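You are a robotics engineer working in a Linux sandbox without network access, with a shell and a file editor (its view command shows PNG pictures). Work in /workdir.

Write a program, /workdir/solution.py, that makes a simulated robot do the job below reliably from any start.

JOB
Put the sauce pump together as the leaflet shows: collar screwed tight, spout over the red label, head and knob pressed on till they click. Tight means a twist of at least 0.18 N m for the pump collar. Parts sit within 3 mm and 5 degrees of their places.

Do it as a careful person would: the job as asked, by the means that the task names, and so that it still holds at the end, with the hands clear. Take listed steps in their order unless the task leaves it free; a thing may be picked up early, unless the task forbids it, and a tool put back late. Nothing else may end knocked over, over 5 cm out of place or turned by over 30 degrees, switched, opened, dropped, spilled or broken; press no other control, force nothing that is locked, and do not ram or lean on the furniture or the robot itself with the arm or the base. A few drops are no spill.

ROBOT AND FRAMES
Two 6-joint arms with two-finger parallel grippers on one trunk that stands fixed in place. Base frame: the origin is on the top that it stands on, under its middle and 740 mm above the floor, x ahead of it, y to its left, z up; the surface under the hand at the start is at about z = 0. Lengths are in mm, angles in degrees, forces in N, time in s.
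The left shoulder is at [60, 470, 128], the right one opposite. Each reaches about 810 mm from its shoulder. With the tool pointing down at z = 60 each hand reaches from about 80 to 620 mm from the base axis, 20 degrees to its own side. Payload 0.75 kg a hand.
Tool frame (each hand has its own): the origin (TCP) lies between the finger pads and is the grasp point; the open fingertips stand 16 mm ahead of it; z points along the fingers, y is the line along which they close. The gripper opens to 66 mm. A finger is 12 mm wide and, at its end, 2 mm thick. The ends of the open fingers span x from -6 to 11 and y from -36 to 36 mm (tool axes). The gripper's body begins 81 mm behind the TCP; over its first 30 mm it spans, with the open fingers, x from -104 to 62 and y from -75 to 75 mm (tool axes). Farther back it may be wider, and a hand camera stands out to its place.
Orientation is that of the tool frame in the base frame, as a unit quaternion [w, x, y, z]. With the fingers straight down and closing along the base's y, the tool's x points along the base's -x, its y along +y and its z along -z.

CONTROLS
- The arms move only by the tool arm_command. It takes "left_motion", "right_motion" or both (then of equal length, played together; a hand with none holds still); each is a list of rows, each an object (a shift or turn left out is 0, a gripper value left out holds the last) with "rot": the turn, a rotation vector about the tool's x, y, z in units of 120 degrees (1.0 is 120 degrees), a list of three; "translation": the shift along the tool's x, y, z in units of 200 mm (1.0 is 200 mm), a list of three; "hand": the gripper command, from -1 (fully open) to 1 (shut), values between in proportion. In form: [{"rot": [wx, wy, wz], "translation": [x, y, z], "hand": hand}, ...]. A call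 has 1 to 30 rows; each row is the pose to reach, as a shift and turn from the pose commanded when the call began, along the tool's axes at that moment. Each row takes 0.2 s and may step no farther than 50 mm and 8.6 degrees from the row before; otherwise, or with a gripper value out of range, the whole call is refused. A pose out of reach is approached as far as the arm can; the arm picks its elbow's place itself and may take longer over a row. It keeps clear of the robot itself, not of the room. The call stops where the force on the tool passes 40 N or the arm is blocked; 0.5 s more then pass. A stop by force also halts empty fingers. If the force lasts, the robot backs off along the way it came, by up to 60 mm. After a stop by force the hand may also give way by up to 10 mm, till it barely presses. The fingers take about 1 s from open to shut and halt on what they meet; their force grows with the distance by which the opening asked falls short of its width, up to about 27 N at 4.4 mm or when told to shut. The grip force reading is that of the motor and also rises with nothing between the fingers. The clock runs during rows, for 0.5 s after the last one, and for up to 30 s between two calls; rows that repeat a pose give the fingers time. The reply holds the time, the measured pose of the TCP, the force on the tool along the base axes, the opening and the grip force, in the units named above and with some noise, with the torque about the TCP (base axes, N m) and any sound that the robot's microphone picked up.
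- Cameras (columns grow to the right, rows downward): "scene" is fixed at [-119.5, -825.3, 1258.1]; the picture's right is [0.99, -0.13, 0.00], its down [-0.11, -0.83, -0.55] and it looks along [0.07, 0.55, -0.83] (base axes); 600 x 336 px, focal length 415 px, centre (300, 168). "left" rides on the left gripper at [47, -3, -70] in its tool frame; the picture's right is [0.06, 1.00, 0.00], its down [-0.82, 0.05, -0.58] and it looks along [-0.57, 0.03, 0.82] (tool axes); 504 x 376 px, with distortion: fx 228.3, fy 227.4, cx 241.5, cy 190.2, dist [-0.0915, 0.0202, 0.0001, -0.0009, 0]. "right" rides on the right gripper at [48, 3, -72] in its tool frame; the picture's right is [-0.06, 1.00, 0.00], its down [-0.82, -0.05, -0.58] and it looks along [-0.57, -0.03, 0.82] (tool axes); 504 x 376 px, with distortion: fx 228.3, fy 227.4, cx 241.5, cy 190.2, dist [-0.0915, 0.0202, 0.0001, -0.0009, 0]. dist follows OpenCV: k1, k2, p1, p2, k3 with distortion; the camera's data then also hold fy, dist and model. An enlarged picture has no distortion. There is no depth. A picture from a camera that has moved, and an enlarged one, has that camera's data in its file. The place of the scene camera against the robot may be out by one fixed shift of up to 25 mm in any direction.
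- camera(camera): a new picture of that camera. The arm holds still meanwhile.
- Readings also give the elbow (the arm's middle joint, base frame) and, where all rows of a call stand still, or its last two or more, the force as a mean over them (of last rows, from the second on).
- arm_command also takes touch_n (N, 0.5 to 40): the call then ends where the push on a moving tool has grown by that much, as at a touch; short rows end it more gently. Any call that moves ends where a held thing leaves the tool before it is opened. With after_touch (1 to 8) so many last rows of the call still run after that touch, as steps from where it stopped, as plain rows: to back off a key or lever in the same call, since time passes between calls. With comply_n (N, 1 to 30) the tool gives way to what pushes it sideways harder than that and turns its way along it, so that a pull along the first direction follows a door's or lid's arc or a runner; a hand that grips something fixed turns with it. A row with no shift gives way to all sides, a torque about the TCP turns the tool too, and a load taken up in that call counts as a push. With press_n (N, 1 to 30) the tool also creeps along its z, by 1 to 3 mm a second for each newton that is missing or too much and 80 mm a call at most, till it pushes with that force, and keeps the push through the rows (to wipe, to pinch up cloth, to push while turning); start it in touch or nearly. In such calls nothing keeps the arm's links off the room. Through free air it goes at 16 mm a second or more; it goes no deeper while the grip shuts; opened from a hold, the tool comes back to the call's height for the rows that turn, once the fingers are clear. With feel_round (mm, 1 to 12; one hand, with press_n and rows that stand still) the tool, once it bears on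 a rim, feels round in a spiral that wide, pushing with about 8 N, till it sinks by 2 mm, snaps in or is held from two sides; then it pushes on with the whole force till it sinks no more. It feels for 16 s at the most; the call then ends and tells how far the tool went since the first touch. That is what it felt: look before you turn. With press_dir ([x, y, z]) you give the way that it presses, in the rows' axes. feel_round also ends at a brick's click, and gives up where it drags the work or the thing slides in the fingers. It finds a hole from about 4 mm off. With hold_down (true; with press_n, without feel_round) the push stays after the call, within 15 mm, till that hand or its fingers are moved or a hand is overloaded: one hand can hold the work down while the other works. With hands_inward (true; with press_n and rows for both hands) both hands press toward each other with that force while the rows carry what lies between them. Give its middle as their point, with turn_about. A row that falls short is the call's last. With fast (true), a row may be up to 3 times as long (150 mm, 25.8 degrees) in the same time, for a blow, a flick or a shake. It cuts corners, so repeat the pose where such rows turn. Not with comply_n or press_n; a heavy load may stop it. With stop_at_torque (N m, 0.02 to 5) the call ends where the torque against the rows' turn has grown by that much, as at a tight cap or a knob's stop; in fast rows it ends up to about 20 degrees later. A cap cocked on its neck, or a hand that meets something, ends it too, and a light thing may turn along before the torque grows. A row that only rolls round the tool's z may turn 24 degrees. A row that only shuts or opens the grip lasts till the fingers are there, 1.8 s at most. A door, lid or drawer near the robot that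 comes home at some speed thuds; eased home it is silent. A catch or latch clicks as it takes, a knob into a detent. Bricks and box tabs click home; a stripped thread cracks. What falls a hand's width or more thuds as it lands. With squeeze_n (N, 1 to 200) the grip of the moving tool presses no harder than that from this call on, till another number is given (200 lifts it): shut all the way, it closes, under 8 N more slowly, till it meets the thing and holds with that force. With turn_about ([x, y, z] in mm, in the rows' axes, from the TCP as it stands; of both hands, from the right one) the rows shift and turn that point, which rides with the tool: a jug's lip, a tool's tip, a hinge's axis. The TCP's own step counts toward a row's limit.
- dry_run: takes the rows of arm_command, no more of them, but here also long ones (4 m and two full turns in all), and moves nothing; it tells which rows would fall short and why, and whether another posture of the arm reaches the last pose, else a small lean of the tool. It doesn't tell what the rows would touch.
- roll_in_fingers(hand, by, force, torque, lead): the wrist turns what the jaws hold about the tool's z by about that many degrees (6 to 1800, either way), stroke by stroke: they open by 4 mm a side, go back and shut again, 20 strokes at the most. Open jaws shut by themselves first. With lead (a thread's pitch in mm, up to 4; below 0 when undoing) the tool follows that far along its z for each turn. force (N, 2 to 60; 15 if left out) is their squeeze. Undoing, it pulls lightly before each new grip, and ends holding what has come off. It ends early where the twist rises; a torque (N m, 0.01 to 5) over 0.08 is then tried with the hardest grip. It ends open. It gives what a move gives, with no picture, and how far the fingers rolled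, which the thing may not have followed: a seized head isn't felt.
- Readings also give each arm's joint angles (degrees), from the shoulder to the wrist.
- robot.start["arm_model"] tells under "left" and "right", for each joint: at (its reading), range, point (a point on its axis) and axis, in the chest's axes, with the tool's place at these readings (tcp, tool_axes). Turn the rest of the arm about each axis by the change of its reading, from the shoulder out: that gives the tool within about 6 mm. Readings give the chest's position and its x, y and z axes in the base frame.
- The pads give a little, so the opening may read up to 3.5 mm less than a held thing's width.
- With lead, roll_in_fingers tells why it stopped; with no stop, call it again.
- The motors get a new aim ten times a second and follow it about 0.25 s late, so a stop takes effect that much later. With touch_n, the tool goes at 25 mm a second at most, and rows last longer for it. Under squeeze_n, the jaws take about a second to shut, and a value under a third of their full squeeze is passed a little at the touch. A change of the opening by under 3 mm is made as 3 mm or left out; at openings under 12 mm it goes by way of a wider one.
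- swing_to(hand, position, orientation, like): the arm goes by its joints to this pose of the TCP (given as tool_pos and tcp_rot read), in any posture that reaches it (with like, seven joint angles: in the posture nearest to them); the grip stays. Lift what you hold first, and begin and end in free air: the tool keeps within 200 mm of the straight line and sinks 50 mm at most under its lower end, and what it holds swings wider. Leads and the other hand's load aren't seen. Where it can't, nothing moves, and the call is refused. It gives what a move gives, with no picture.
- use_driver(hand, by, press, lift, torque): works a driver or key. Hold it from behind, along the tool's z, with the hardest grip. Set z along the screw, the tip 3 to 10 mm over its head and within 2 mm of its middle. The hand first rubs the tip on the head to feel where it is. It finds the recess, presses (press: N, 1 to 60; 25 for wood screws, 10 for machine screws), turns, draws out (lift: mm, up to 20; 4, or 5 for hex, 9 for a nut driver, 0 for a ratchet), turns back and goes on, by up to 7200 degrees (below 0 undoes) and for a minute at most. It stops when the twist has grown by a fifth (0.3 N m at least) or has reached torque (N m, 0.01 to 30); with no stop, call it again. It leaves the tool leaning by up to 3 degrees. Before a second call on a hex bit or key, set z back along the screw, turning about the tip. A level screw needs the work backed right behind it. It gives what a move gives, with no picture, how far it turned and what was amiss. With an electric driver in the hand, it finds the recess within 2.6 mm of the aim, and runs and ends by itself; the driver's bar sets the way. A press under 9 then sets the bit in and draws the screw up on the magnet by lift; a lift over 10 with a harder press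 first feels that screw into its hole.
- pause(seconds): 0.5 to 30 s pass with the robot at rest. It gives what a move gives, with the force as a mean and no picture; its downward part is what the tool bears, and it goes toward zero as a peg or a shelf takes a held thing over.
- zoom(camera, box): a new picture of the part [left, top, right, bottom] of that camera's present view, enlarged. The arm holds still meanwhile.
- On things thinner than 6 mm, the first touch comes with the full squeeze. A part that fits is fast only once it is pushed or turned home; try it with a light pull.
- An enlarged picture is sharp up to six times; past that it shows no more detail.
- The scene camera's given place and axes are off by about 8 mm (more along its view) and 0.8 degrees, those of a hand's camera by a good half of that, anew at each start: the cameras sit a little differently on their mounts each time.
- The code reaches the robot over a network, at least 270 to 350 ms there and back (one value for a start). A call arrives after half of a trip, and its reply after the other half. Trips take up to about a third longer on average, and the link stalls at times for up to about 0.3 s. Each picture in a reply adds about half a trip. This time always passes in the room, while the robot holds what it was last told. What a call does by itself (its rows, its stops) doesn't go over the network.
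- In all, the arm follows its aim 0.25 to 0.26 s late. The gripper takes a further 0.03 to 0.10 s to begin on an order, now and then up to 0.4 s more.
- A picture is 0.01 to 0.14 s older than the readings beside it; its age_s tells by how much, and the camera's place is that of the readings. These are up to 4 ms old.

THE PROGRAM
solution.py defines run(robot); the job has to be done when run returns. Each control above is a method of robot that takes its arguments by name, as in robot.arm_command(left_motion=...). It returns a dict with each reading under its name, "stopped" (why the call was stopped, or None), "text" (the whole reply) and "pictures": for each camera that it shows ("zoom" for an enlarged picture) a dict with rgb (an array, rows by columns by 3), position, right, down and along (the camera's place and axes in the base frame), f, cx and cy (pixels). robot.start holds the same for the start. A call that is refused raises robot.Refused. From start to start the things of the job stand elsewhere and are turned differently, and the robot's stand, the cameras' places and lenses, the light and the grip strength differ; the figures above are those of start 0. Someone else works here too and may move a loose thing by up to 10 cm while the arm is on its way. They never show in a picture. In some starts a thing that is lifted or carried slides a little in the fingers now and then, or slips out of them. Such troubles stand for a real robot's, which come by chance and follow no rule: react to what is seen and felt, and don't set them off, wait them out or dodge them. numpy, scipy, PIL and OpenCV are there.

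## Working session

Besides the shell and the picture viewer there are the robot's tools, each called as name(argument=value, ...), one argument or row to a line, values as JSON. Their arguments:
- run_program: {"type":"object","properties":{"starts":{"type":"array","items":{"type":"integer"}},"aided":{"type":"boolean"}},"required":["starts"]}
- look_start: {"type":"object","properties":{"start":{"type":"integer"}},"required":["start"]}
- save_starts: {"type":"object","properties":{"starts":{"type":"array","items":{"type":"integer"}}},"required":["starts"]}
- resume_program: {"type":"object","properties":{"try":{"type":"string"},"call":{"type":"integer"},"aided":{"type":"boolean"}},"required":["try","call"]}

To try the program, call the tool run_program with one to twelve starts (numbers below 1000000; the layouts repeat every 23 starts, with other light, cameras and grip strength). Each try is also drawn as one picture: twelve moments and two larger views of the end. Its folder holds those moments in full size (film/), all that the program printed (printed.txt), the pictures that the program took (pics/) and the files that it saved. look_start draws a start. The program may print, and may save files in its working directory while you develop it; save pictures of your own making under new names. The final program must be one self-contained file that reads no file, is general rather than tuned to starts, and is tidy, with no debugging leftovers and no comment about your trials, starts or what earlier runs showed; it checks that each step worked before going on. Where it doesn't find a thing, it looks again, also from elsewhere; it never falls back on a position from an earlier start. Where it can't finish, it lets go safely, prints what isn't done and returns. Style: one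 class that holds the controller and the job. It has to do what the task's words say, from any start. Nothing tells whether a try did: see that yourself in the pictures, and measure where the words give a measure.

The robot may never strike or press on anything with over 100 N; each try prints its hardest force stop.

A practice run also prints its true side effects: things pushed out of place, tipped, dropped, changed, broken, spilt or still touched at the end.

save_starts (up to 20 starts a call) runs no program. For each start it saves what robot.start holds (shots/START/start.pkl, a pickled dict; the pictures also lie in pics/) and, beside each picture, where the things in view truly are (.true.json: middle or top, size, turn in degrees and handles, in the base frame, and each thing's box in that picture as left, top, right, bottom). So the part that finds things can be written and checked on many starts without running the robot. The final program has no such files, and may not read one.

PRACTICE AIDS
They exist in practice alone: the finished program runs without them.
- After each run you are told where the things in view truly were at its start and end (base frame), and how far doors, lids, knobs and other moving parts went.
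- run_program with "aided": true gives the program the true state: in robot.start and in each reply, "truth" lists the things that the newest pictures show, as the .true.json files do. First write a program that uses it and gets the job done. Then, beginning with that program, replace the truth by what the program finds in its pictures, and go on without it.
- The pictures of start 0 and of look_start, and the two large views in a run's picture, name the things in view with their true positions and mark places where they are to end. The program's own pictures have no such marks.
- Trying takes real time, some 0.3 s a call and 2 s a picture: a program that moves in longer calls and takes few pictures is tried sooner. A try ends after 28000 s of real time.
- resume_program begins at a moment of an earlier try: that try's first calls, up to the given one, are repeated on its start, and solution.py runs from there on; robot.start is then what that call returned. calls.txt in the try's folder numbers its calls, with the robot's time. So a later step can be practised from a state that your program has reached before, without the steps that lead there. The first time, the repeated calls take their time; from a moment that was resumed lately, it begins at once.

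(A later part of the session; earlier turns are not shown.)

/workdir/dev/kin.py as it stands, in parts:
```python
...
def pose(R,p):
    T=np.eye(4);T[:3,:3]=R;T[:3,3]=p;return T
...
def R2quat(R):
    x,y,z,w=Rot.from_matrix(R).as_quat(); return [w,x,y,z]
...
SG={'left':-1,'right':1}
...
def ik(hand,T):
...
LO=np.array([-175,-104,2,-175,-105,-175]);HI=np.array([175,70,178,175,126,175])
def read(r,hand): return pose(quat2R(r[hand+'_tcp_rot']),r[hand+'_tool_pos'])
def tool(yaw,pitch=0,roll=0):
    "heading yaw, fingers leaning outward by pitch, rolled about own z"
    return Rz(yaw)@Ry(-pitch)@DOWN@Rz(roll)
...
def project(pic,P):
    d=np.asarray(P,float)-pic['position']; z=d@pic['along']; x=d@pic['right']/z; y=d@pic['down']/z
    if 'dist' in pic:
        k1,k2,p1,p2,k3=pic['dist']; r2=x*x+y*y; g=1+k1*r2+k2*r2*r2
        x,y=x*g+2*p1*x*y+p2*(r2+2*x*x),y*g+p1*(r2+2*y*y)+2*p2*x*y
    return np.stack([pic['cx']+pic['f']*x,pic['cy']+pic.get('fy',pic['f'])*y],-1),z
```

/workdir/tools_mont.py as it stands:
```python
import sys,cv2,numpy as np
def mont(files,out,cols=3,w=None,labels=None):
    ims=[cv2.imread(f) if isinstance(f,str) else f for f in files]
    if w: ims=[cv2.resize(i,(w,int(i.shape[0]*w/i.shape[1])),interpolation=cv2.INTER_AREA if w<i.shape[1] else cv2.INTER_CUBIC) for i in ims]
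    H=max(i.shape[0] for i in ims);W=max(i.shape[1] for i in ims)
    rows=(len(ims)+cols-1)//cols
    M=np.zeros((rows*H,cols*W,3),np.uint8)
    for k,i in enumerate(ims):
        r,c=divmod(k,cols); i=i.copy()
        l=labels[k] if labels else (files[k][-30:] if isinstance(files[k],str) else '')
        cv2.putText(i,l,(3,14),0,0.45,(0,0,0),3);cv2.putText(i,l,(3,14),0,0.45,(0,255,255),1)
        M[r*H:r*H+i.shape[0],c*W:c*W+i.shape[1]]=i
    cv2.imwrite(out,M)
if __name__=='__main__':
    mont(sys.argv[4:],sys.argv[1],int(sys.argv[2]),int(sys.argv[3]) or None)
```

```bash
cd /workdir
cat > dev/devio.py <<'E'
import pickle,numpy as np,time,os
from kin import *
class Rec:
    def __init__(s,robot):
        s.robot=robot; s.f=open('log.txt','w'); s.r=robot.start; s.shots=[]; s.note(robot.start)
    def note(s,r):
        if 'truth' in r:
            t=r['truth']; t=t if isinstance(t,list) else t['things']
            s.truth=getattr(s,'truth',{}); s.truth.update({a['name']:a for a in t})
    def P(s,*a): print(*a,file=s.f,flush=True)
    def swing(s,h,T):
        sol=[q for q in ik(h,T) if (q>LO).all() and (q<HI).all()]
        if not sol: s.P('no ik',T[:3,3]); return False
        q=min(sol,key=lambda q:abs(q[3]))
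        try:
            s.r=s.robot.swing_to(hand=h,position=T[:3,3].tolist(),orientation=R2quat(T[:3,:3]),like=[q[0],q[1],0,q[2],q[3],q[4],q[5]])
        except s.robot.Refused as e:
            s.P('refused',T[:3,3],e); return False
        s.cmd=T
        return True
    def keep(s,tag,cam,pic):
        s.shots.append(dict(tag=tag,cam=cam,pic=pic,r={k:v for k,v in s.r.items() if k not in('pictures','truth','text')},truth=dict(getattr(s,'truth',{})),cmd=getattr(s,'cmd',None)))
    def cam(s,c,tag=''):
        r=s.robot.camera(camera=c); s.note(r); p=r['pictures'][c]; s.keep(tag,c,p); return p
    def zoom(s,c,base,P,size,tag=''):
        (u,v),z=project(base,P); h=max(base['rgb'].shape[0]/12,size/2*base['f']/z); w=h*base['rgb'].shape[1]/base['rgb'].shape[0]
        try: r=s.robot.zoom(camera=c,box=[u-w,v-h,u+w,v+h])
        except s.robot.Refused as e: s.P('zoom refused',tag,e); return
        s.note(r); p=r['pictures']['zoom']; s.keep(tag,c,p); return p
    def save(s): pickle.dump(s.shots,open('shots.pkl','wb'))
E
cat > solution.py <<'E'
import sys; sys.path.insert(0,'/workdir/dev')
from devio import *
def run(robot):
    s=Rec(robot); tr=dict(s.truth)
    def look(h,name,pitch,back,size,dyaw=0):
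        P=np.array(tr[name]['centre']); sh=np.array([60,-SG[h]*470]); yaw=np.degrees(np.arctan2(*(P[:2]-sh)[::-1]))
        R=tool(yaw+dyaw,pitch); al=R@np.array([-.57,0,.82]); T=pose(R,P-al*back)
        s.swing(h,pose(R,T[:3,3]+[0,0,100]))
        if not s.swing(h,T): return
        s.r=robot.pause(seconds=1)
        b=s.cam(h,name); s.zoom(h,b,P,size,name)
        s.swing(h,pose(R,T[:3,3]+[0,0,120]))
    look('left','spout head',0,70,110)
    look('left','spout head',-25,70,110)
    look('left','portion ring',0,60,50)
    look('left','pump spring',25,90,90)
    look('left','pump piston',25,130,110)
    look('left','pump cylinder',0,110,150)
    s.swing('left',pose(tool(0),[330,450,300]))
    look('right','crock lid',0,60,80)
    look('right','crock lid',30,90,80)
    look('right','pump collar',0,70,80)
    look('right','pump knob',20,70,60)
    look('right','sauce crock',0,170,220)
    s.save()
E
```

```text
(no output)
```

run_program(
  starts=[13],
  aided=true,
)

```text
start 13: the program ran to its end; ended at 75 s after 59 calls; force stops 0; side effects: none; picture: runs/007_start13/film.png
truly, at the start (base frame, mm): sauce crock middle [161.0, 3.0, 60.0], turned 46.0 degrees; crock lid middle [-157.0, -174.0, 23.0], turned 52.0 degrees; pump cylinder middle [368.0, 314.0, 64.0], turned -85.0 degrees; valve ball middle [295.0, 132.0, 16.0], turned -75.0 degrees; pump spring middle [327.0, 30.0, 12.0], turned -136.0 degrees; pump piston middle [94.0, 103.0, 43.0], turned -170.0 degrees; portion ring middle [232.0, 147.0, 15.0], turned 45.0 degrees; pump collar middle [100.0, -331.0, 13.0], turned 128.0 degrees; spout head middle [346.0, 187.0, 18.0], turned 10.0 degrees; pump knob middle [-107.0, -312.0, 17.0], turned 19.0 degrees; glass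 cloth middle [397.0, 453.0, 24.0], its own corners [[373.0, 357.0, 13.0], [314.0, 478.0, 1.0], [406.0, 472.0, 58.0], [549.0, 420.0, 2.0]], 25% lying open; blue peg board middle [276.0, 191.0, 27.0], turned 45.0 degrees
truly, at the end (base frame, mm): sauce crock middle [161.0, 3.0, 60.0], turned 46.0 degrees; crock lid middle [-157.0, -174.0, 23.0], turned 52.0 degrees; pump cylinder middle [368.0, 314.0, 64.0], turned -85.0 degrees; valve ball middle [295.0, 132.0, 16.0], turned -75.0 degrees; pump spring middle [327.0, 30.0, 12.0], turned -136.0 degrees; pump piston middle [94.0, 103.0, 43.0], turned -170.0 degrees; portion ring middle [232.0, 147.0, 15.0], turned 45.0 degrees; pump collar middle [100.0, -331.0, 13.0], turned 128.0 degrees; spout head middle [346.0, 187.0, 18.0], turned 10.0 degrees; pump knob middle [-107.0, -312.0, 17.0], turned 19.0 degrees; glass cloth middle [397.0, 453.0, 24.0], its own corners [[373.0, 357.0, 13.0], [314.0, 478.0, 1.0], [406.0, 472.0, 58.0], [549.0, 420.0, 2.0]], 25% lying open; blue peg board middle [276.0, 191.0, 27.0], turned 45.0 degrees; blue lid board middle [-124.0, -200.0, 8.0], turned 52.0 degrees
```

```bash
cd /workdir; cat runs/007_start13/log.txt; python3 tools_mont.py tmp/m1.png 4 0 runs/007_start13/pics/*zoom.png;  python3 tools_mont.py tmp/m2.png 4 400 $(ls runs/007_start13/pics/*{left,right}.png | grep -v 000_)
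```

```text
refused [  88.96577927 -369.34391703   70.4       ] it found no way there; nothing moved
refused [ -65.50334196 -351.26031119   57.29175271] it found no way there; nothing moved
```

View /workdir/tmp/m1.png

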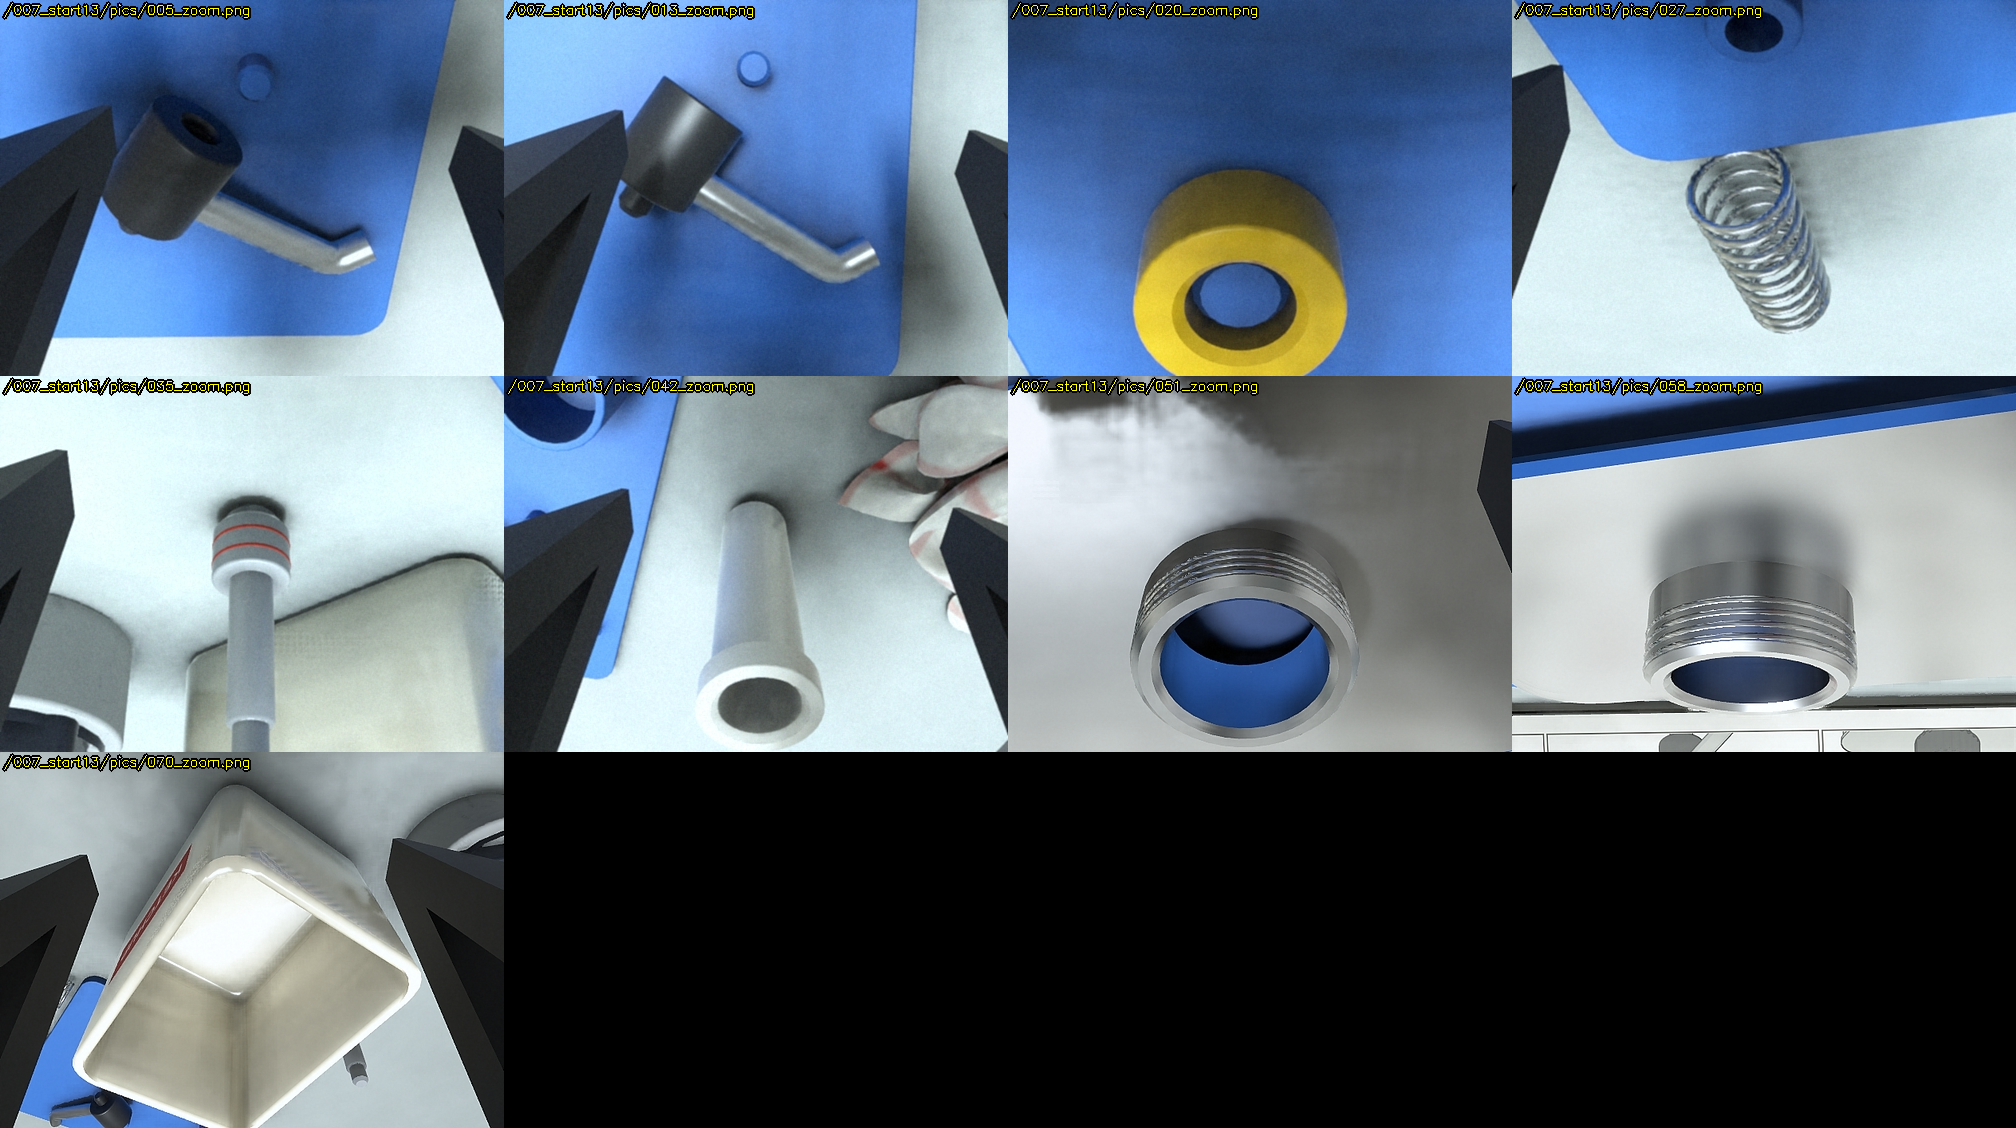

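View /workdir/tmp/m2.png

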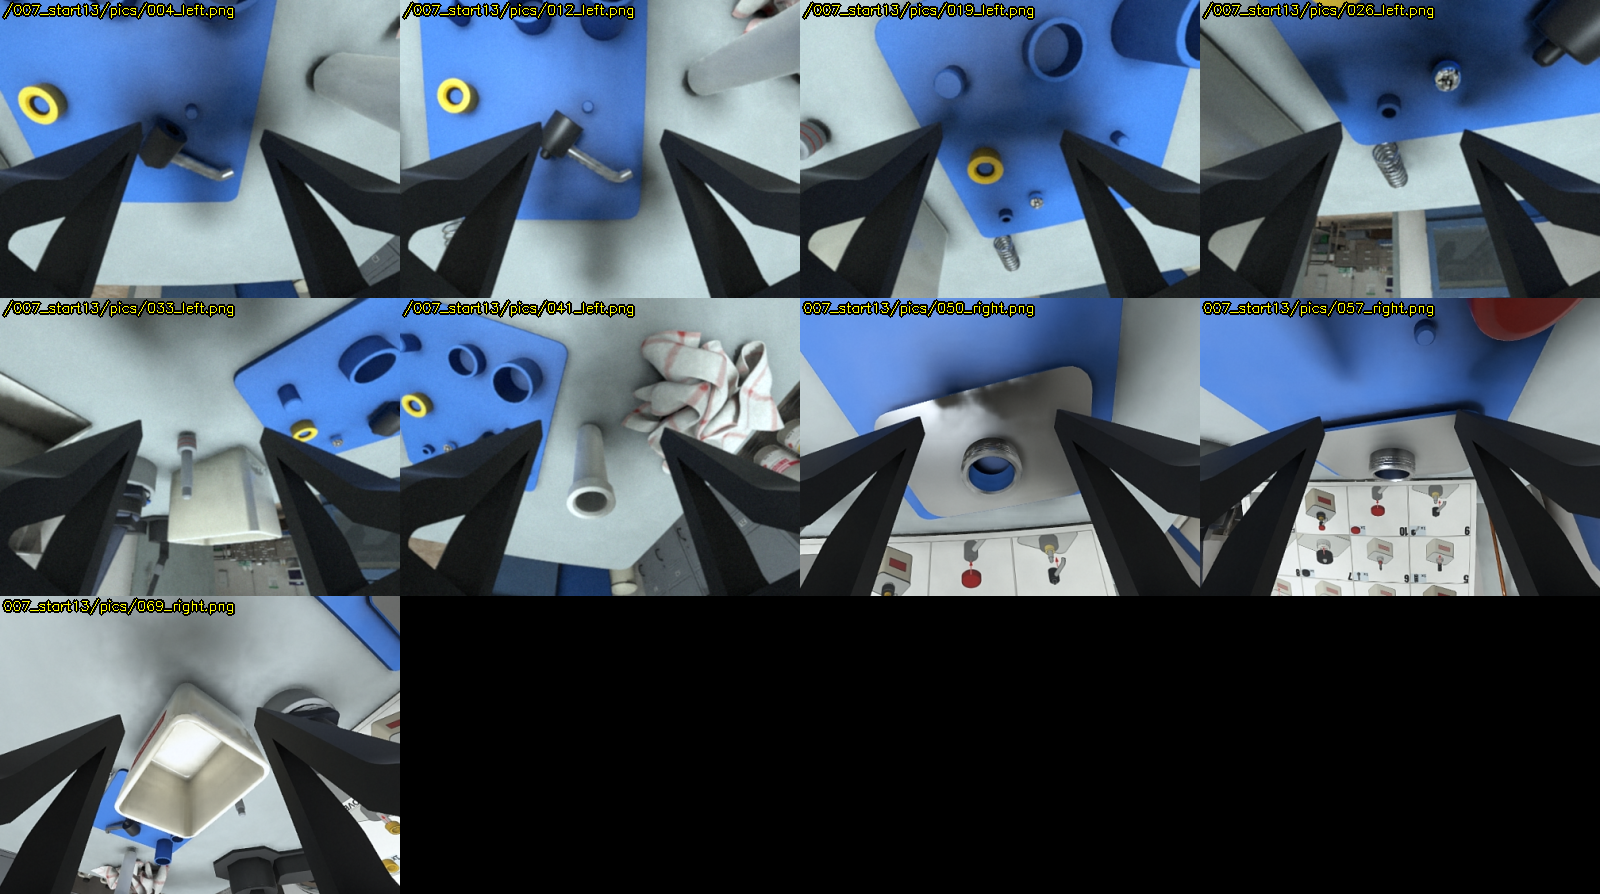

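```bash
cd /workdir; cat > solution.py <<'E'
import sys; sys.path.insert(0,'/workdir/dev')
from devio import *
def run(robot):
    s=Rec(robot); tr=dict(s.truth)
    rng=np.random.default_rng(1)
    sc=robot.start['pictures']['scene']
    s.swing('left',pose(tool(20),[330,550,300]))
    s.swing('right',pose(tool(-20),[330,-550,300]))
    for n,t in tr.items():
        if 'size' in t: s.zoom('scene',sc,np.array(t['centre']),1.3*max(t['size']),n)
    def look(h,P,pitch,back,dyaw,roll,tag):
        sh=np.array([60,-SG[h]*470]); yaw=np.degrees(np.arctan2(*(P[:2]-sh)[::-1]))
        R=tool(yaw+dyaw,pitch,roll); al=R@np.array([-.25,0,.97]); T=pose(R,P-al*back-R@[47,0,-70])
        if T[2,3]<190 or np.hypot(*T[:2,3])<170: return 0
        w=T[:3,3]-R[:,2]*200
        if np.hypot(*w[:2])<170: return 0
        if not [q for q in ik(h,T) if (q>LO+3).all() and (q<HI-3).all() and abs(q[3])<100]: return 0
        if not s.swing(h,T): return 0
        s.r=robot.pause(seconds=0.5)
        s.cam(h,tag); return 1
    B=np.array(tr['blue peg board']['centre'])*[1,1,0]
    for h in ['left','right']:
        n=0
        for k in range(4000):
            big=n>12
            n+=look(h,B+rng.uniform(-30,30,3)*[1,1,0],rng.uniform(-40,50),rng.uniform(260,400),rng.uniform(-70,70)*big,rng.uniform(-120,120)*big,'cal')
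            if n>=(40 if h=='left' else 20): break
        s.swing(h,pose(tool(-20*SG[h]),[330,-550*SG[h],300]))
    s.save()
E
```

```text
(no output)
```

run_program(
  starts=[3,16],
  aided=true,
)

```text
start 3: the program ran to its end; ended at 264 s after 195 calls; force stops 0; side effects: none; picture: runs/008_start3/film.png
truly, at the start (base frame, mm): sauce crock middle [88.0, -110.0, 60.0], turned 50.0 degrees; crock lid middle [-206.0, -235.0, 23.0], turned 43.0 degrees; pump cylinder middle [320.0, -52.0, 64.0], turned -15.0 degrees; valve ball middle [212.0, 25.0, 23.0], turned 45.0 degrees; pump spring middle [46.0, 70.0, 31.0], turned 8.0 degrees; pump piston middle [188.0, 347.0, 43.0], turned -176.0 degrees; portion ring middle [235.0, 63.0, 15.0], turned -108.0 degrees; pump collar middle [-78.0, -319.0, 21.0], turned 109.0 degrees; spout head middle [266.0, 127.0, 28.0], turned 45.0 degrees; pump knob middle [-64.0, -146.0, 9.0], turned 10.0 degrees; blue peg board middle [205.0, 120.0, 27.0], turned 45.0 degrees; glass cloth middle [326.0, 383.0, 24.0], its own corners [[303.0, 286.0, 13.0], [243.0, 407.0, 1.0], [336.0, 401.0, 58.0], [478.0, 349.0, 2.0]], 25% lying open
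truly, at the end (base frame, mm): sauce crock middle [88.0, -110.0, 60.0], turned 50.0 degrees; crock lid middle [-206.0, -235.0, 23.0], turned 43.0 degrees; pump cylinder middle [320.0, -52.0, 64.0], turned -15.0 degrees; valve ball middle [212.0, 25.0, 23.0], turned 45.0 degrees; pump spring middle [46.0, 70.0, 31.0], turned 8.0 degrees; pump piston middle [188.0, 347.0, 43.0], turned -176.0 degrees; portion ring middle [235.0, 63.0, 15.0], turned -108.0 degrees; pump collar middle [-78.0, -319.0, 21.0], turned 109.0 degrees; spout head middle [266.0, 127.0, 28.0], turned 45.0 degrees; pump knob middle [-64.0, -146.0, 9.0], turned 10.0 degrees; glass cloth middle [326.0, 383.0, 24.0], its own corners [[303.0, 286.0, 13.0], [243.0, 407.0, 1.0], [336.0, 401.0, 58.0], [478.0, 349.0, 2.0]], 25% lying open

start 16: the program ran to its end; ended at 236 s after 195 calls; force stops 0; side effects: none; picture: runs/008_start16/film.png
truly, at the start (base frame, mm): sauce crock middle [166.0, 11.0, 60.0], turned 45.0 degrees; crock lid middle [-154.0, -201.0, 23.0], turned 16.0 degrees; pump cylinder middle [80.0, 265.0, 64.0], turned -103.0 degrees; valve ball middle [283.0, 96.0, 23.0], turned 45.0 degrees; pump spring middle [96.0, -114.0, 31.0], turned 100.0 degrees; pump piston middle [68.0, 135.0, 43.0], turned 166.0 degrees; portion ring middle [232.0, 147.0, 15.0], turned 45.0 degrees; pump collar middle [-200.0, -354.0, 21.0], turned 90.0 degrees; spout head middle [326.0, 180.0, 18.0], turned -3.0 degrees; pump knob middle [120.0, -179.0, 9.0], turned 14.0 degrees; glass cloth middle [397.0, 453.0, 24.0], its own corners [[373.0, 357.0, 13.0], [314.0, 478.0, 1.0], [406.0, 472.0, 58.0], [549.0, 420.0, 2.0]], 25% lying open; blue peg board middle [276.0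, 191.0, 27.0], turned 45.0 degrees
truly, at the end (base frame, mm): sauce crock middle [166.0, 11.0, 60.0], turned 45.0 degrees; crock lid middle [-154.0, -201.0, 23.0], turned 16.0 degrees; pump cylinder middle [80.0, 265.0, 64.0], turned -103.0 degrees; valve ball middle [283.0, 96.0, 23.0], turned 45.0 degrees; pump spring middle [96.0, -114.0, 31.0], turned 100.0 degrees; pump piston middle [68.0, 135.0, 43.0], turned 166.0 degrees; portion ring middle [232.0, 147.0, 15.0], turned 45.0 degrees; pump collar middle [-200.0, -354.0, 21.0], turned 90.0 degrees; spout head middle [326.0, 180.0, 18.0], turned -3.0 degrees; pump knob middle [120.0, -179.0, 9.0], turned 14.0 degrees; glass cloth middle [397.0, 453.0, 24.0], its own corners [[373.0, 357.0, 13.0], [314.0, 478.0, 1.0], [406.0, 472.0, 58.0], [549.0, 420.0, 2.0]], 25% lying open
```

```bash
cd /workdir; mkdir -p src; cat > src/a_geometry.py <<'E'
"""Puts the sauce pump together as its leaflet shows.

Every part is known by its shape. It is found by fitting that shape's edges to the pictures,
picked up, measured again in the fingers, and steered to its seat by the hand's camera.
Lengths are in mm and angles in degrees; a pose is a 4 x 4 matrix in the base frame.
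"""
import itertools
from types import SimpleNamespace

import cv2
import numpy as np
from numpy.linalg import inv, norm
from scipy.spatial.transform import Rotation

# ---------------------------------------------------------------- poses

X, Y, Z = np.eye(3)


def unit(v):
    return np.asarray(v, float) / max(norm(v), 1e-9)


def wrap(angle):
    return (angle + 180) % 360 - 180


def heading(v):
    return np.degrees(np.arctan2(v[1], v[0]))


def angle_between(a, b):
    return np.degrees(np.arctan2(norm(np.cross(a, b)), np.dot(a, b)))


def turn(rotvec):
    """The pose that turns by a rotation vector."""
    T = np.eye(4)
    T[:3, :3] = cv2.Rodrigues(np.radians(np.asarray(rotvec, float)))[0]
    return T


def shift(v):
    T = np.eye(4)
    T[:3, 3] = v
    return T


def rotvec_of(T):
    return Rotation.from_matrix(T[:3, :3]).as_rotvec(degrees=True)


def apply(T, points):
    return np.asarray(points, float) @ T[:3, :3].T + T[:3, 3]


def swing(a, b):
    """The least turn that takes direction a to direction b."""
    axis = np.cross(a, b)
    if norm(axis) < 1e-6:
        axis = np.cross(a, [0.6, 0.8, 0.01])
    return turn(unit(axis) * angle_between(a, b))


def nudged(T, step, about=None):
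    """T shifted by step[:3] and turned by step[3:], in base axes, about a point (its origin)."""
    about = T[:3, 3] if about is None else about
    return shift(about + step[:3]) @ turn(step[3:]) @ shift(-about) @ T


def gap_between(A, B):
    """The step that nudges pose A into pose B."""
    return np.r_[B[:3, 3] - A[:3, 3], rotvec_of(B @ inv(A))]


def blend(A, B, share):
    return nudged(A, gap_between(A, B) * share)

E
cat > src/b_shapes.py <<'E'

# ---------------------------------------------------------------- shapes

RASTER = 0.1


def solid(profile, core=(0, 0), frame=None):
    """A profile of (radius, height, crease) swept round an axis, or round a rectangular core.

    The profile runs up the outside and down the inside; crease tells how well an edge shows
    where it is not an outline."""
    profile = np.array([(*p, 0)[:3] for p in profile], float)
    low = profile[:, 1].min()
    cells = np.round((profile[:, :2] - [0, low]) / RASTER).astype(np.int32) + [3, 3]
    cells[profile[:, 0] == 0, 0] = 0
    mask = np.zeros(cells.max(0)[::-1] + 4, np.uint8)
    cv2.fillPoly(mask, [cells], 1)
    return SimpleNamespace(profile=profile, core=np.array(core, float), low=low,
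                           frame=np.eye(4) if frame is None else frame,
                           mask=cv2.erode(mask, np.ones((5, 5), np.uint8)) > 0)


def tube(a, b, radius, crease=0):
    a, b = np.array(a, float), np.array(b, float)
    length = norm(b - a)
    return solid([(0, 0), (radius, 0), (radius, length, crease), (0, length)],
                 frame=shift(a) @ swing(Z, unit(b - a)))


def within(piece, points):
    """Which of these points, in the part's axes, lie inside the piece."""
    p = apply(inv(piece.frame), points)
    out = np.maximum(np.abs(p[..., :2]) - piece.core, 0)
    rows, columns = piece.mask.shape
    i = np.clip((p[..., 2] - piece.low) / RASTER + 3.5, 0, rows - 1).astype(int)
    j = np.clip(np.hypot(out[..., 0], out[..., 1]) / RASTER + 3.5, 0, columns - 1).astype(int)
    return piece.mask[i, j]


def hidden(piece, points, eye):
    """Which of these points, in the part's axes, the piece hides from the eye."""
    to_piece = inv(piece.frame)
    p, e = apply(to_piece, points), apply(to_piece, eye)
    reach = piece.core + piece.profile[:, 0].max()
    box = np.array([[*-reach, piece.low], [*reach, piece.profile[:, 1].max()]])
    with np.errstate(divide='ignore', invalid='ignore'):
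        cuts = (box[:, None] - p) / (e - p)
    enter, leave = np.maximum(cuts.min(0).max(1), 0), np.minimum(cuts.max(0).min(1), 1)
    crossing = np.flatnonzero(leave > enter)
    result = np.zeros(len(p), bool)
    shares = enter[crossing, None] + (leave - enter)[crossing, None] * np.linspace(0, 1, 48) ** 1.5
    rays = points[crossing, None] + shares[..., None] * (eye - points[crossing])[:, None]
    result[crossing] = within(piece, rays).any(1)
    return result


def rim_path(core, radius, spacing):
    """Points round a rim, with their outward directions."""
    count = 4 * max(3, int(np.pi * radius / 2 / spacing))
    azimuth = (np.arange(count) + 0.5) * 2 * np.pi / count
    outward = [np.c_[np.cos(azimuth), np.sin(azimuth)]]
    centres = [np.sign(outward[0]) * core]
    for axis, side in itertools.product((0, 1), (-1, 1)):
        count = int(2 * core[axis] / spacing)
        centre, way = np.zeros((2, count, 2))
        centre[:, axis] = np.linspace(-core[axis], core[axis], count)
        centre[:, 1 - axis], way[:, 1 - axis] = side * core[1 - axis], side
        centres.append(centre)
        outward.append(way)
    outward = np.vstack(outward)
    return np.vstack(centres) + radius * outward, outward


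def piece_edges(piece, eye, spacing):
    """Rows of point, direction and weight for the outlines and creases that face the eye."""
    eye = apply(inv(piece.frame), eye)
    corners = piece.profile[:, :2]
    runs = np.roll(corners, -1, 0) - corners
    normals = np.c_[runs[:, 1], -runs[:, 0]] / np.maximum(norm(runs, axis=1), 1e-9)[:, None]
    rows = [np.zeros((0, 7))]
    for k, (r, z, crease) in enumerate(piece.profile):
        if r > 0:
            flat, out = rim_path(piece.core, r, spacing)
            toward = ((eye[:2] - flat) * out).sum(1)
            before, after = (n[0] * toward + n[1] * (eye[2] - z) > 0 for n in normals[[k - 1, k]])
            weight = np.where(before != after, 1.0, crease * (before & after))
            height = np.full(len(flat), z)
            rows.append(np.c_[flat, height, -out[:, 1], out[:, 0], 0 * height, weight][weight > 0])
        count = int(norm(runs[k]) / spacing + 0.5)
        if normals[k, 0] < 0.05 or not count:
            continue
        radii, heights = (corners[k] + np.outer((np.arange(count) + 0.5) / count, runs[k])).T
        quarters = list(itertools.product((-1, 1), (-1, 1))) if piece.core.any() else [(0, 0)]
        for quarter, side in itertools.product(quarters, (-1, 1)):
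            centre = piece.core * quarter
            away = eye[:2] - centre
            cosine = (r - normals[k, 1] / normals[k, 0] * (eye[2] - z)) / max(norm(away), 1e-6)
            if abs(cosine) < 1:
                azimuth = np.radians(heading(away)) + side * np.arccos(cosine)
                out = np.array([np.cos(azimuth), np.sin(azimuth)])
                if (out * quarter >= 0).all():
                    along = np.tile([*unit(np.r_[runs[k, 0] * out, runs[k, 1]]), 1], (count, 1))
                    rows.append(np.c_[centre + np.outer(radii, out), heights, along])
    rows = np.vstack(rows)
    return np.c_[apply(piece.frame, rows[:, :3]), rows[:, 3:6] @ piece.frame[:3, :3].T, rows[:, 6]]

E
cat > src/d_vision.py <<'E'

# ---------------------------------------------------------------- pictures

BINS = 8


def make_view(picture, pose):
    """A picture without distortion, taken from that pose (x right, y down, z along)."""
    rgb, f, cx, cy = picture['rgb'], picture['f'], picture['cx'], picture['cy']
    if 'dist' in picture:
        lens = np.array([[f, 0, cx], [0, picture['fy'], cy], [0, 0, 1]])
        rgb = cv2.undistort(rgb, lens, np.array(picture['dist']), None,
                            np.array([[f, 0, cx], [0, f, cy], [0, 0, 1]]))
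    smooth = cv2.GaussianBlur(rgb.astype(np.float32), (0, 0), 1.0)
    slopes = np.dstack([cv2.Scharr(smooth, -1, 1, 0), cv2.Scharr(smooth, -1, 0, 1)]) / 32
    return SimpleNamespace(rgb=rgb, pose=pose, f=f, centre=np.array([cx, cy]) - 0.5, slopes=slopes,
                           size=np.array(rgb.shape[1::-1]), maps={}, screens=[],
                           grain=max(0.5, np.percentile(norm(slopes, axis=2), 40)))


def project(view, points):
    local = apply(inv(view.pose), points)
    return view.centre + view.f * local[..., :2] / np.maximum(local[..., 2:], 1)


def in_frame(view, pixels, margin=3):
    return ((pixels > margin) & (pixels < view.size - 1 - margin)).all(-1)


def sight(view, pixels):
    """The directions in which these pixels look."""
    flat = (np.asarray(pixels, float) - view.centre) / view.f
    return np.concatenate([flat, np.ones_like(flat[..., :1])], -1) @ view.pose[:3, :3].T


def on_level(view, pixels, height):
    rays = sight(view, pixels)
    return view.pose[:3, 3] + rays * (height - view.pose[2, 3]) / rays[..., 2:]


def sample(image, pixels):
    pixels = pixels.astype(np.float32)
    return cv2.remap(image, pixels[..., 0], pixels[..., 1], cv2.INTER_LINEAR,
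                     borderMode=cv2.BORDER_REPLICATE)


def edge_strength(view, slopes, normals):
    """From 0 to 1: how clearly these colour slopes show an edge with these normals."""
    across = slopes[..., :3] * normals[..., :1] + slopes[..., 3:] * normals[..., 1:]
    across = np.einsum('...i,...i', across, across)
    whole = np.einsum('...i,...i', slopes, slopes) + 1e-6
    return across / (across + np.float32(2.5 * view.grain) ** 2) * (across / whole) ** 3, across


def edge_maps(view, reach):
    """For each of some directions, how near a pixel lies to such an edge."""
    if 0 not in view.maps:
        angles = np.arange(BINS) * np.pi / BINS
        normals = np.c_[np.cos(angles), np.sin(angles)].astype(np.float32)
        view.maps[0] = [edge_strength(view, view.slopes, n)[0] for n in normals]
    if reach not in view.maps:
        patch = np.ones((reach | 1, reach | 1), np.uint8)
        view.maps[reach] = np.array([cv2.blur(cv2.dilate(cv2.blur(m, (3, 3)), patch), patch.shape)
                                     for m in view.maps[0]])
    return view.maps[reach]


def edges_seen(view, shape, T, pitch=5):
    """The edge points of a shape at pose T that the view shows, about pitch pixels apart."""
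    eye = view.pose[:3, 3]
    spacing = pitch * norm(T[:3, 3] - eye) / view.f
    rows = np.vstack([piece_edges(piece, apply(inv(T), eye), spacing) for piece in shape])
    points = apply(T, rows[:, :3])
    keep = in_frame(view, project(view, points)) & ((points - eye) @ view.pose[:3, 2] > 10)
    for other, pose in [(shape, T)] + view.screens:
        for piece in other:
            keep[keep] = ~hidden(piece, apply(inv(pose), points[keep]), apply(inv(pose), eye))
    rows, points = rows[keep], points[keep]
    pixels = project(view, points)
    along = project(view, points + 0.05 * rows[:, 3:6] @ T[:3, :3].T) - pixels
    along /= norm(along, axis=1, keepdims=True) + 1e-12
    moves = [np.tile(axis, (len(points), 1)) for axis in np.eye(3)]
    moves += [np.radians(np.cross(axis, points - T[:3, 3])) for axis in np.eye(3)]
    motion = np.stack([(project(view, points + 0.01 * m) - pixels) * 100 for m in moves], -1)
    return SimpleNamespace(pixels=pixels, along=along, normals=along[:, ::-1] * [1, -1],
                           weights=rows[:, 6], motion=motion, points=points)


def search_pose(view, shape, T, spread):
    """The pose near T whose edges lie best on the picture's; spread's columns are likely steps."""
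    edges = edges_seen(view, shape, T)
    if len(edges.pixels) < 12:
        return T
    rng = np.random.default_rng(0)
    pick = rng.permutation(len(edges.pixels))[:160]
    pixels, weights = edges.pixels[pick], edges.weights[pick] / edges.weights[pick].sum()
    bins = np.round(np.arctan2(*edges.normals[pick].T[::-1]) * BINS / np.pi).astype(int) % BINS
    motion = (edges.motion[pick] @ spread).reshape(2 * len(pick), -1)
    _, sizes, ways = np.linalg.svd(motion / np.sqrt(len(pick)), full_matrices=False)
    motion = (motion @ ways.T).astype(np.float32)
    reach = 2
    while np.prod(np.maximum(1, 3 * sizes / reach)) > 5000:
        reach *= 2
    guesses = rng.normal(size=(5000, len(sizes))) * 1.2
    for reach in [reach >> k for k in range(reach.bit_length())] + [1]:
        at = pixels + 0.5 + (guesses.astype(np.float32) @ motion.T).reshape(len(guesses), -1, 2)
        at = np.clip(at, 0, view.size - 1).astype(np.int32)
        scores = edge_maps(view, reach)[bins, at[..., 1], at[..., 0]] @ weights
        best = guesses[np.argsort(0.008 * (guesses ** 2).sum(1) - scores)[:80]]
        scatter = np.minimum(0.6, 0.4 * reach / (sizes + 1e-6))
        guesses = np.vstack([best, np.repeat(best, 25, 0) + rng.normal(size=(2000, len(sizes))) * scatter])
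    return nudged(T, spread @ ways.T @ guesses[0])


def match_edges(view, edges, reach):
    """How far off, in pixels, the picture shows each edge point, and how clearly."""
    steps = np.arange(-2 * reach - 1, 2 * reach + 2) / 2
    across = edges.pixels[:, None] + steps[:, None] * edges.normals[:, None]
    spots = [across + k * edges.along[:, None] for k in (-2, 0, 2)]
    slopes = np.dstack([sum(sample(part, s) for s in spots) / 3
                        for part in (view.slopes[..., :3].copy(), view.slopes[..., 3:].copy())])
    strength, power = edge_strength(view, slopes, edges.normals[:, None])
    size = np.sqrt(power)
    peak = (size[:, 1:-1] >= size[:, :-2]) & (size[:, 1:-1] > size[:, 2:])
    worth = peak * strength[:, 1:-1] * size[:, 1:-1] ** 0.3 * np.exp(-(steps[1:-1] / reach) ** 2)
    row, k = np.arange(len(size)), worth.argmax(1) + 1
    left, middle, right = size[row, k - 1], size[row, k], size[row, k + 1]
    fine = np.clip((right - left) / np.maximum(2 * (2 * middle - left - right), 1e-6), -0.5, 0.5)
    return steps[k] + fine / 2, strength[row, k] * (worth.max(1) > 0)


def refine_pose(views, shape, T, spread, guess=None, reaches=(4, 3, 2, 2)):
    """Pulls the shape's edges on to those of the views. T and spread tell what was known before.

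    The fit holds the pose, the share of the edges that was seen, and the pose's covariance."""
    pose = T if guess is None else guess
    state = np.linalg.lstsq(spread, gap_between(T, pose), rcond=None)[0]
    fit = SimpleNamespace(pose=pose, seen=0.0, count=0, cover=spread @ spread.T)
    for reach in reaches:
        found = [(edges, *match_edges(view, edges, reach)) for view in views
                 for edges in [edges_seen(view, shape, fit.pose)] if len(edges.pixels)]
        if sum(len(offs) for _, offs, _ in found) < 12:
            return fit
        slope = np.vstack([np.einsum('ni,nij->nj', e.normals, e.motion) for e, _, _ in found]) @ spread
        weights = np.concatenate([e.weights for e, _, _ in found])
        offs, clear = (np.concatenate([f[k] for f in found]) for k in (1, 2))
        step = np.zeros(len(state))
        for scale in (reach, reach / 2, reach / 3, reach / 3):
            trust = weights * clear / (1 + ((offs - slope @ step) / scale) ** 2) ** 2 / 4
            normal = slope.T @ (slope * trust[:, None]) + np.eye(len(state))
            step = np.linalg.solve(normal, slope.T @ (trust * offs) - state)
        state = state + step
        near = np.exp(-((offs - slope @ step) / 1.5) ** 2)
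        fit = SimpleNamespace(pose=nudged(fit.pose, spread @ step), count=len(offs),
                              seen=np.average(clear * near, weights=weights),
                              cover=spread @ inv(normal) @ spread.T)
    return fit


def fit_pose(view, shape, T, spread):
    return refine_pose([view], shape, T, spread, search_pose(view, shape, T, spread))


def spread_of(shifts, turns):
    """Independent likely steps along and about the base axes."""
    sizes = np.r_[np.broadcast_to(shifts, 3), np.broadcast_to(turns, 3)]
    return np.diag(sizes)[:, sizes > 0]

E
cat > src/c_parts.py <<'E'

BOARD = 8.0
SHAPES = {
    'board': [solid([(0, 0), (12, 0), (12, BOARD, 0.5), (0, BOARD)], (88, 103))],
    'crock': [solid([(0, 0), (14, 0), (16, 2), (16, 118), (14.5, 120), (11, 120, 0.5), (10, 119), (10, 6), (0, 6)], (59, 40))],
}
E
cat > dev/lib.py <<'E'
import glob,pickle,sys
for _f in sorted(glob.glob('/workdir/src/[a-e]_*.py')): exec(compile(open(_f).read(),_f,'exec'))
sys.path.insert(0,'/workdir'); from tools_mont import mont
np.set_printoptions(precision=2,suppress=True,linewidth=160)
def picpose(p):
    T=np.eye(4); R=np.array([p['right'],p['down'],p['along']]).T; u,_,v=np.linalg.svd(R); T[:3,:3]=u@v; T[:3,3]=p['position']; return T
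def viewof(p): return make_view(p,picpose(p))
def draw(view,items,k=1,dots=False):
    im=cv2.resize(view.rgb[...,::-1].copy(),None,fx=k,fy=k,interpolation=cv2.INTER_CUBIC)
    for shape,T,col in items:
        e=edges_seen(view,shape,T,pitch=5)
        for p,a in zip(e.pixels,e.along):
            p=(p+0.5)*k-0.5
            cv2.line(im,tuple(((p-a)*16).astype(int)),tuple(((p+a)*16).astype(int)),col,1,cv2.LINE_AA,4)
    return im
def readpose(r,h):
    q=r[h+'_tcp_rot']; T=np.eye(4); T[:3,:3]=Rotation.from_quat([*q[1:],q[0]]).as_matrix(); T[:3,3]=r[h+'_tool_pos']; return T
def truthpose(t,foot=True):
    return shift([*t['centre'][:2],t['foot_top_z'][0] if foot else t['centre'][2]])@turn(Z*t['yaw'])
E
cat > tmp/t1.py <<'E'
exec(open('/workdir/dev/lib.py').read())
import time
ims=[]
for run in ['008_start3','008_start16']:
    S=pickle.load(open(f'runs/{run}/shots.pkl','rb'))
    for s in S:
        if s['tag'] in('blue peg board','sauce crock'):
            v=viewof(s['pic']); n={'blue peg board':'board','sauce crock':'crock'}[s['tag']]
            T=truthpose(s['truth'][s['tag']]); t=time.time()
            f=fit_pose(v,SHAPES[n],T,spread_of(12,1)); print(n,gap_between(T,f.pose),f.seen,f.count,v.grain,time.time()-t)
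            ims.append(draw(v,[(SHAPES[n],f.pose,(0,255,0))],1.6))
mont(ims,'tmp/m1.png',2)
E
python3 tmp/t1.py
```

```text
crock [ 7.63  5.4  -0.18  1.15 -0.37 -0.17] 0.7823883696271454 409 0.89781046 0.17104268074035645
board [ 9.13  4.69 -1.45 -0.27  0.23 -0.13] 0.7920084328746385 273 0.58956987 0.1108095645904541
crock [-17.73   7.21  18.5   -1.05   1.76   0.06] 0.7301840142221462 371 1.4310188 0.1386733055114746
```

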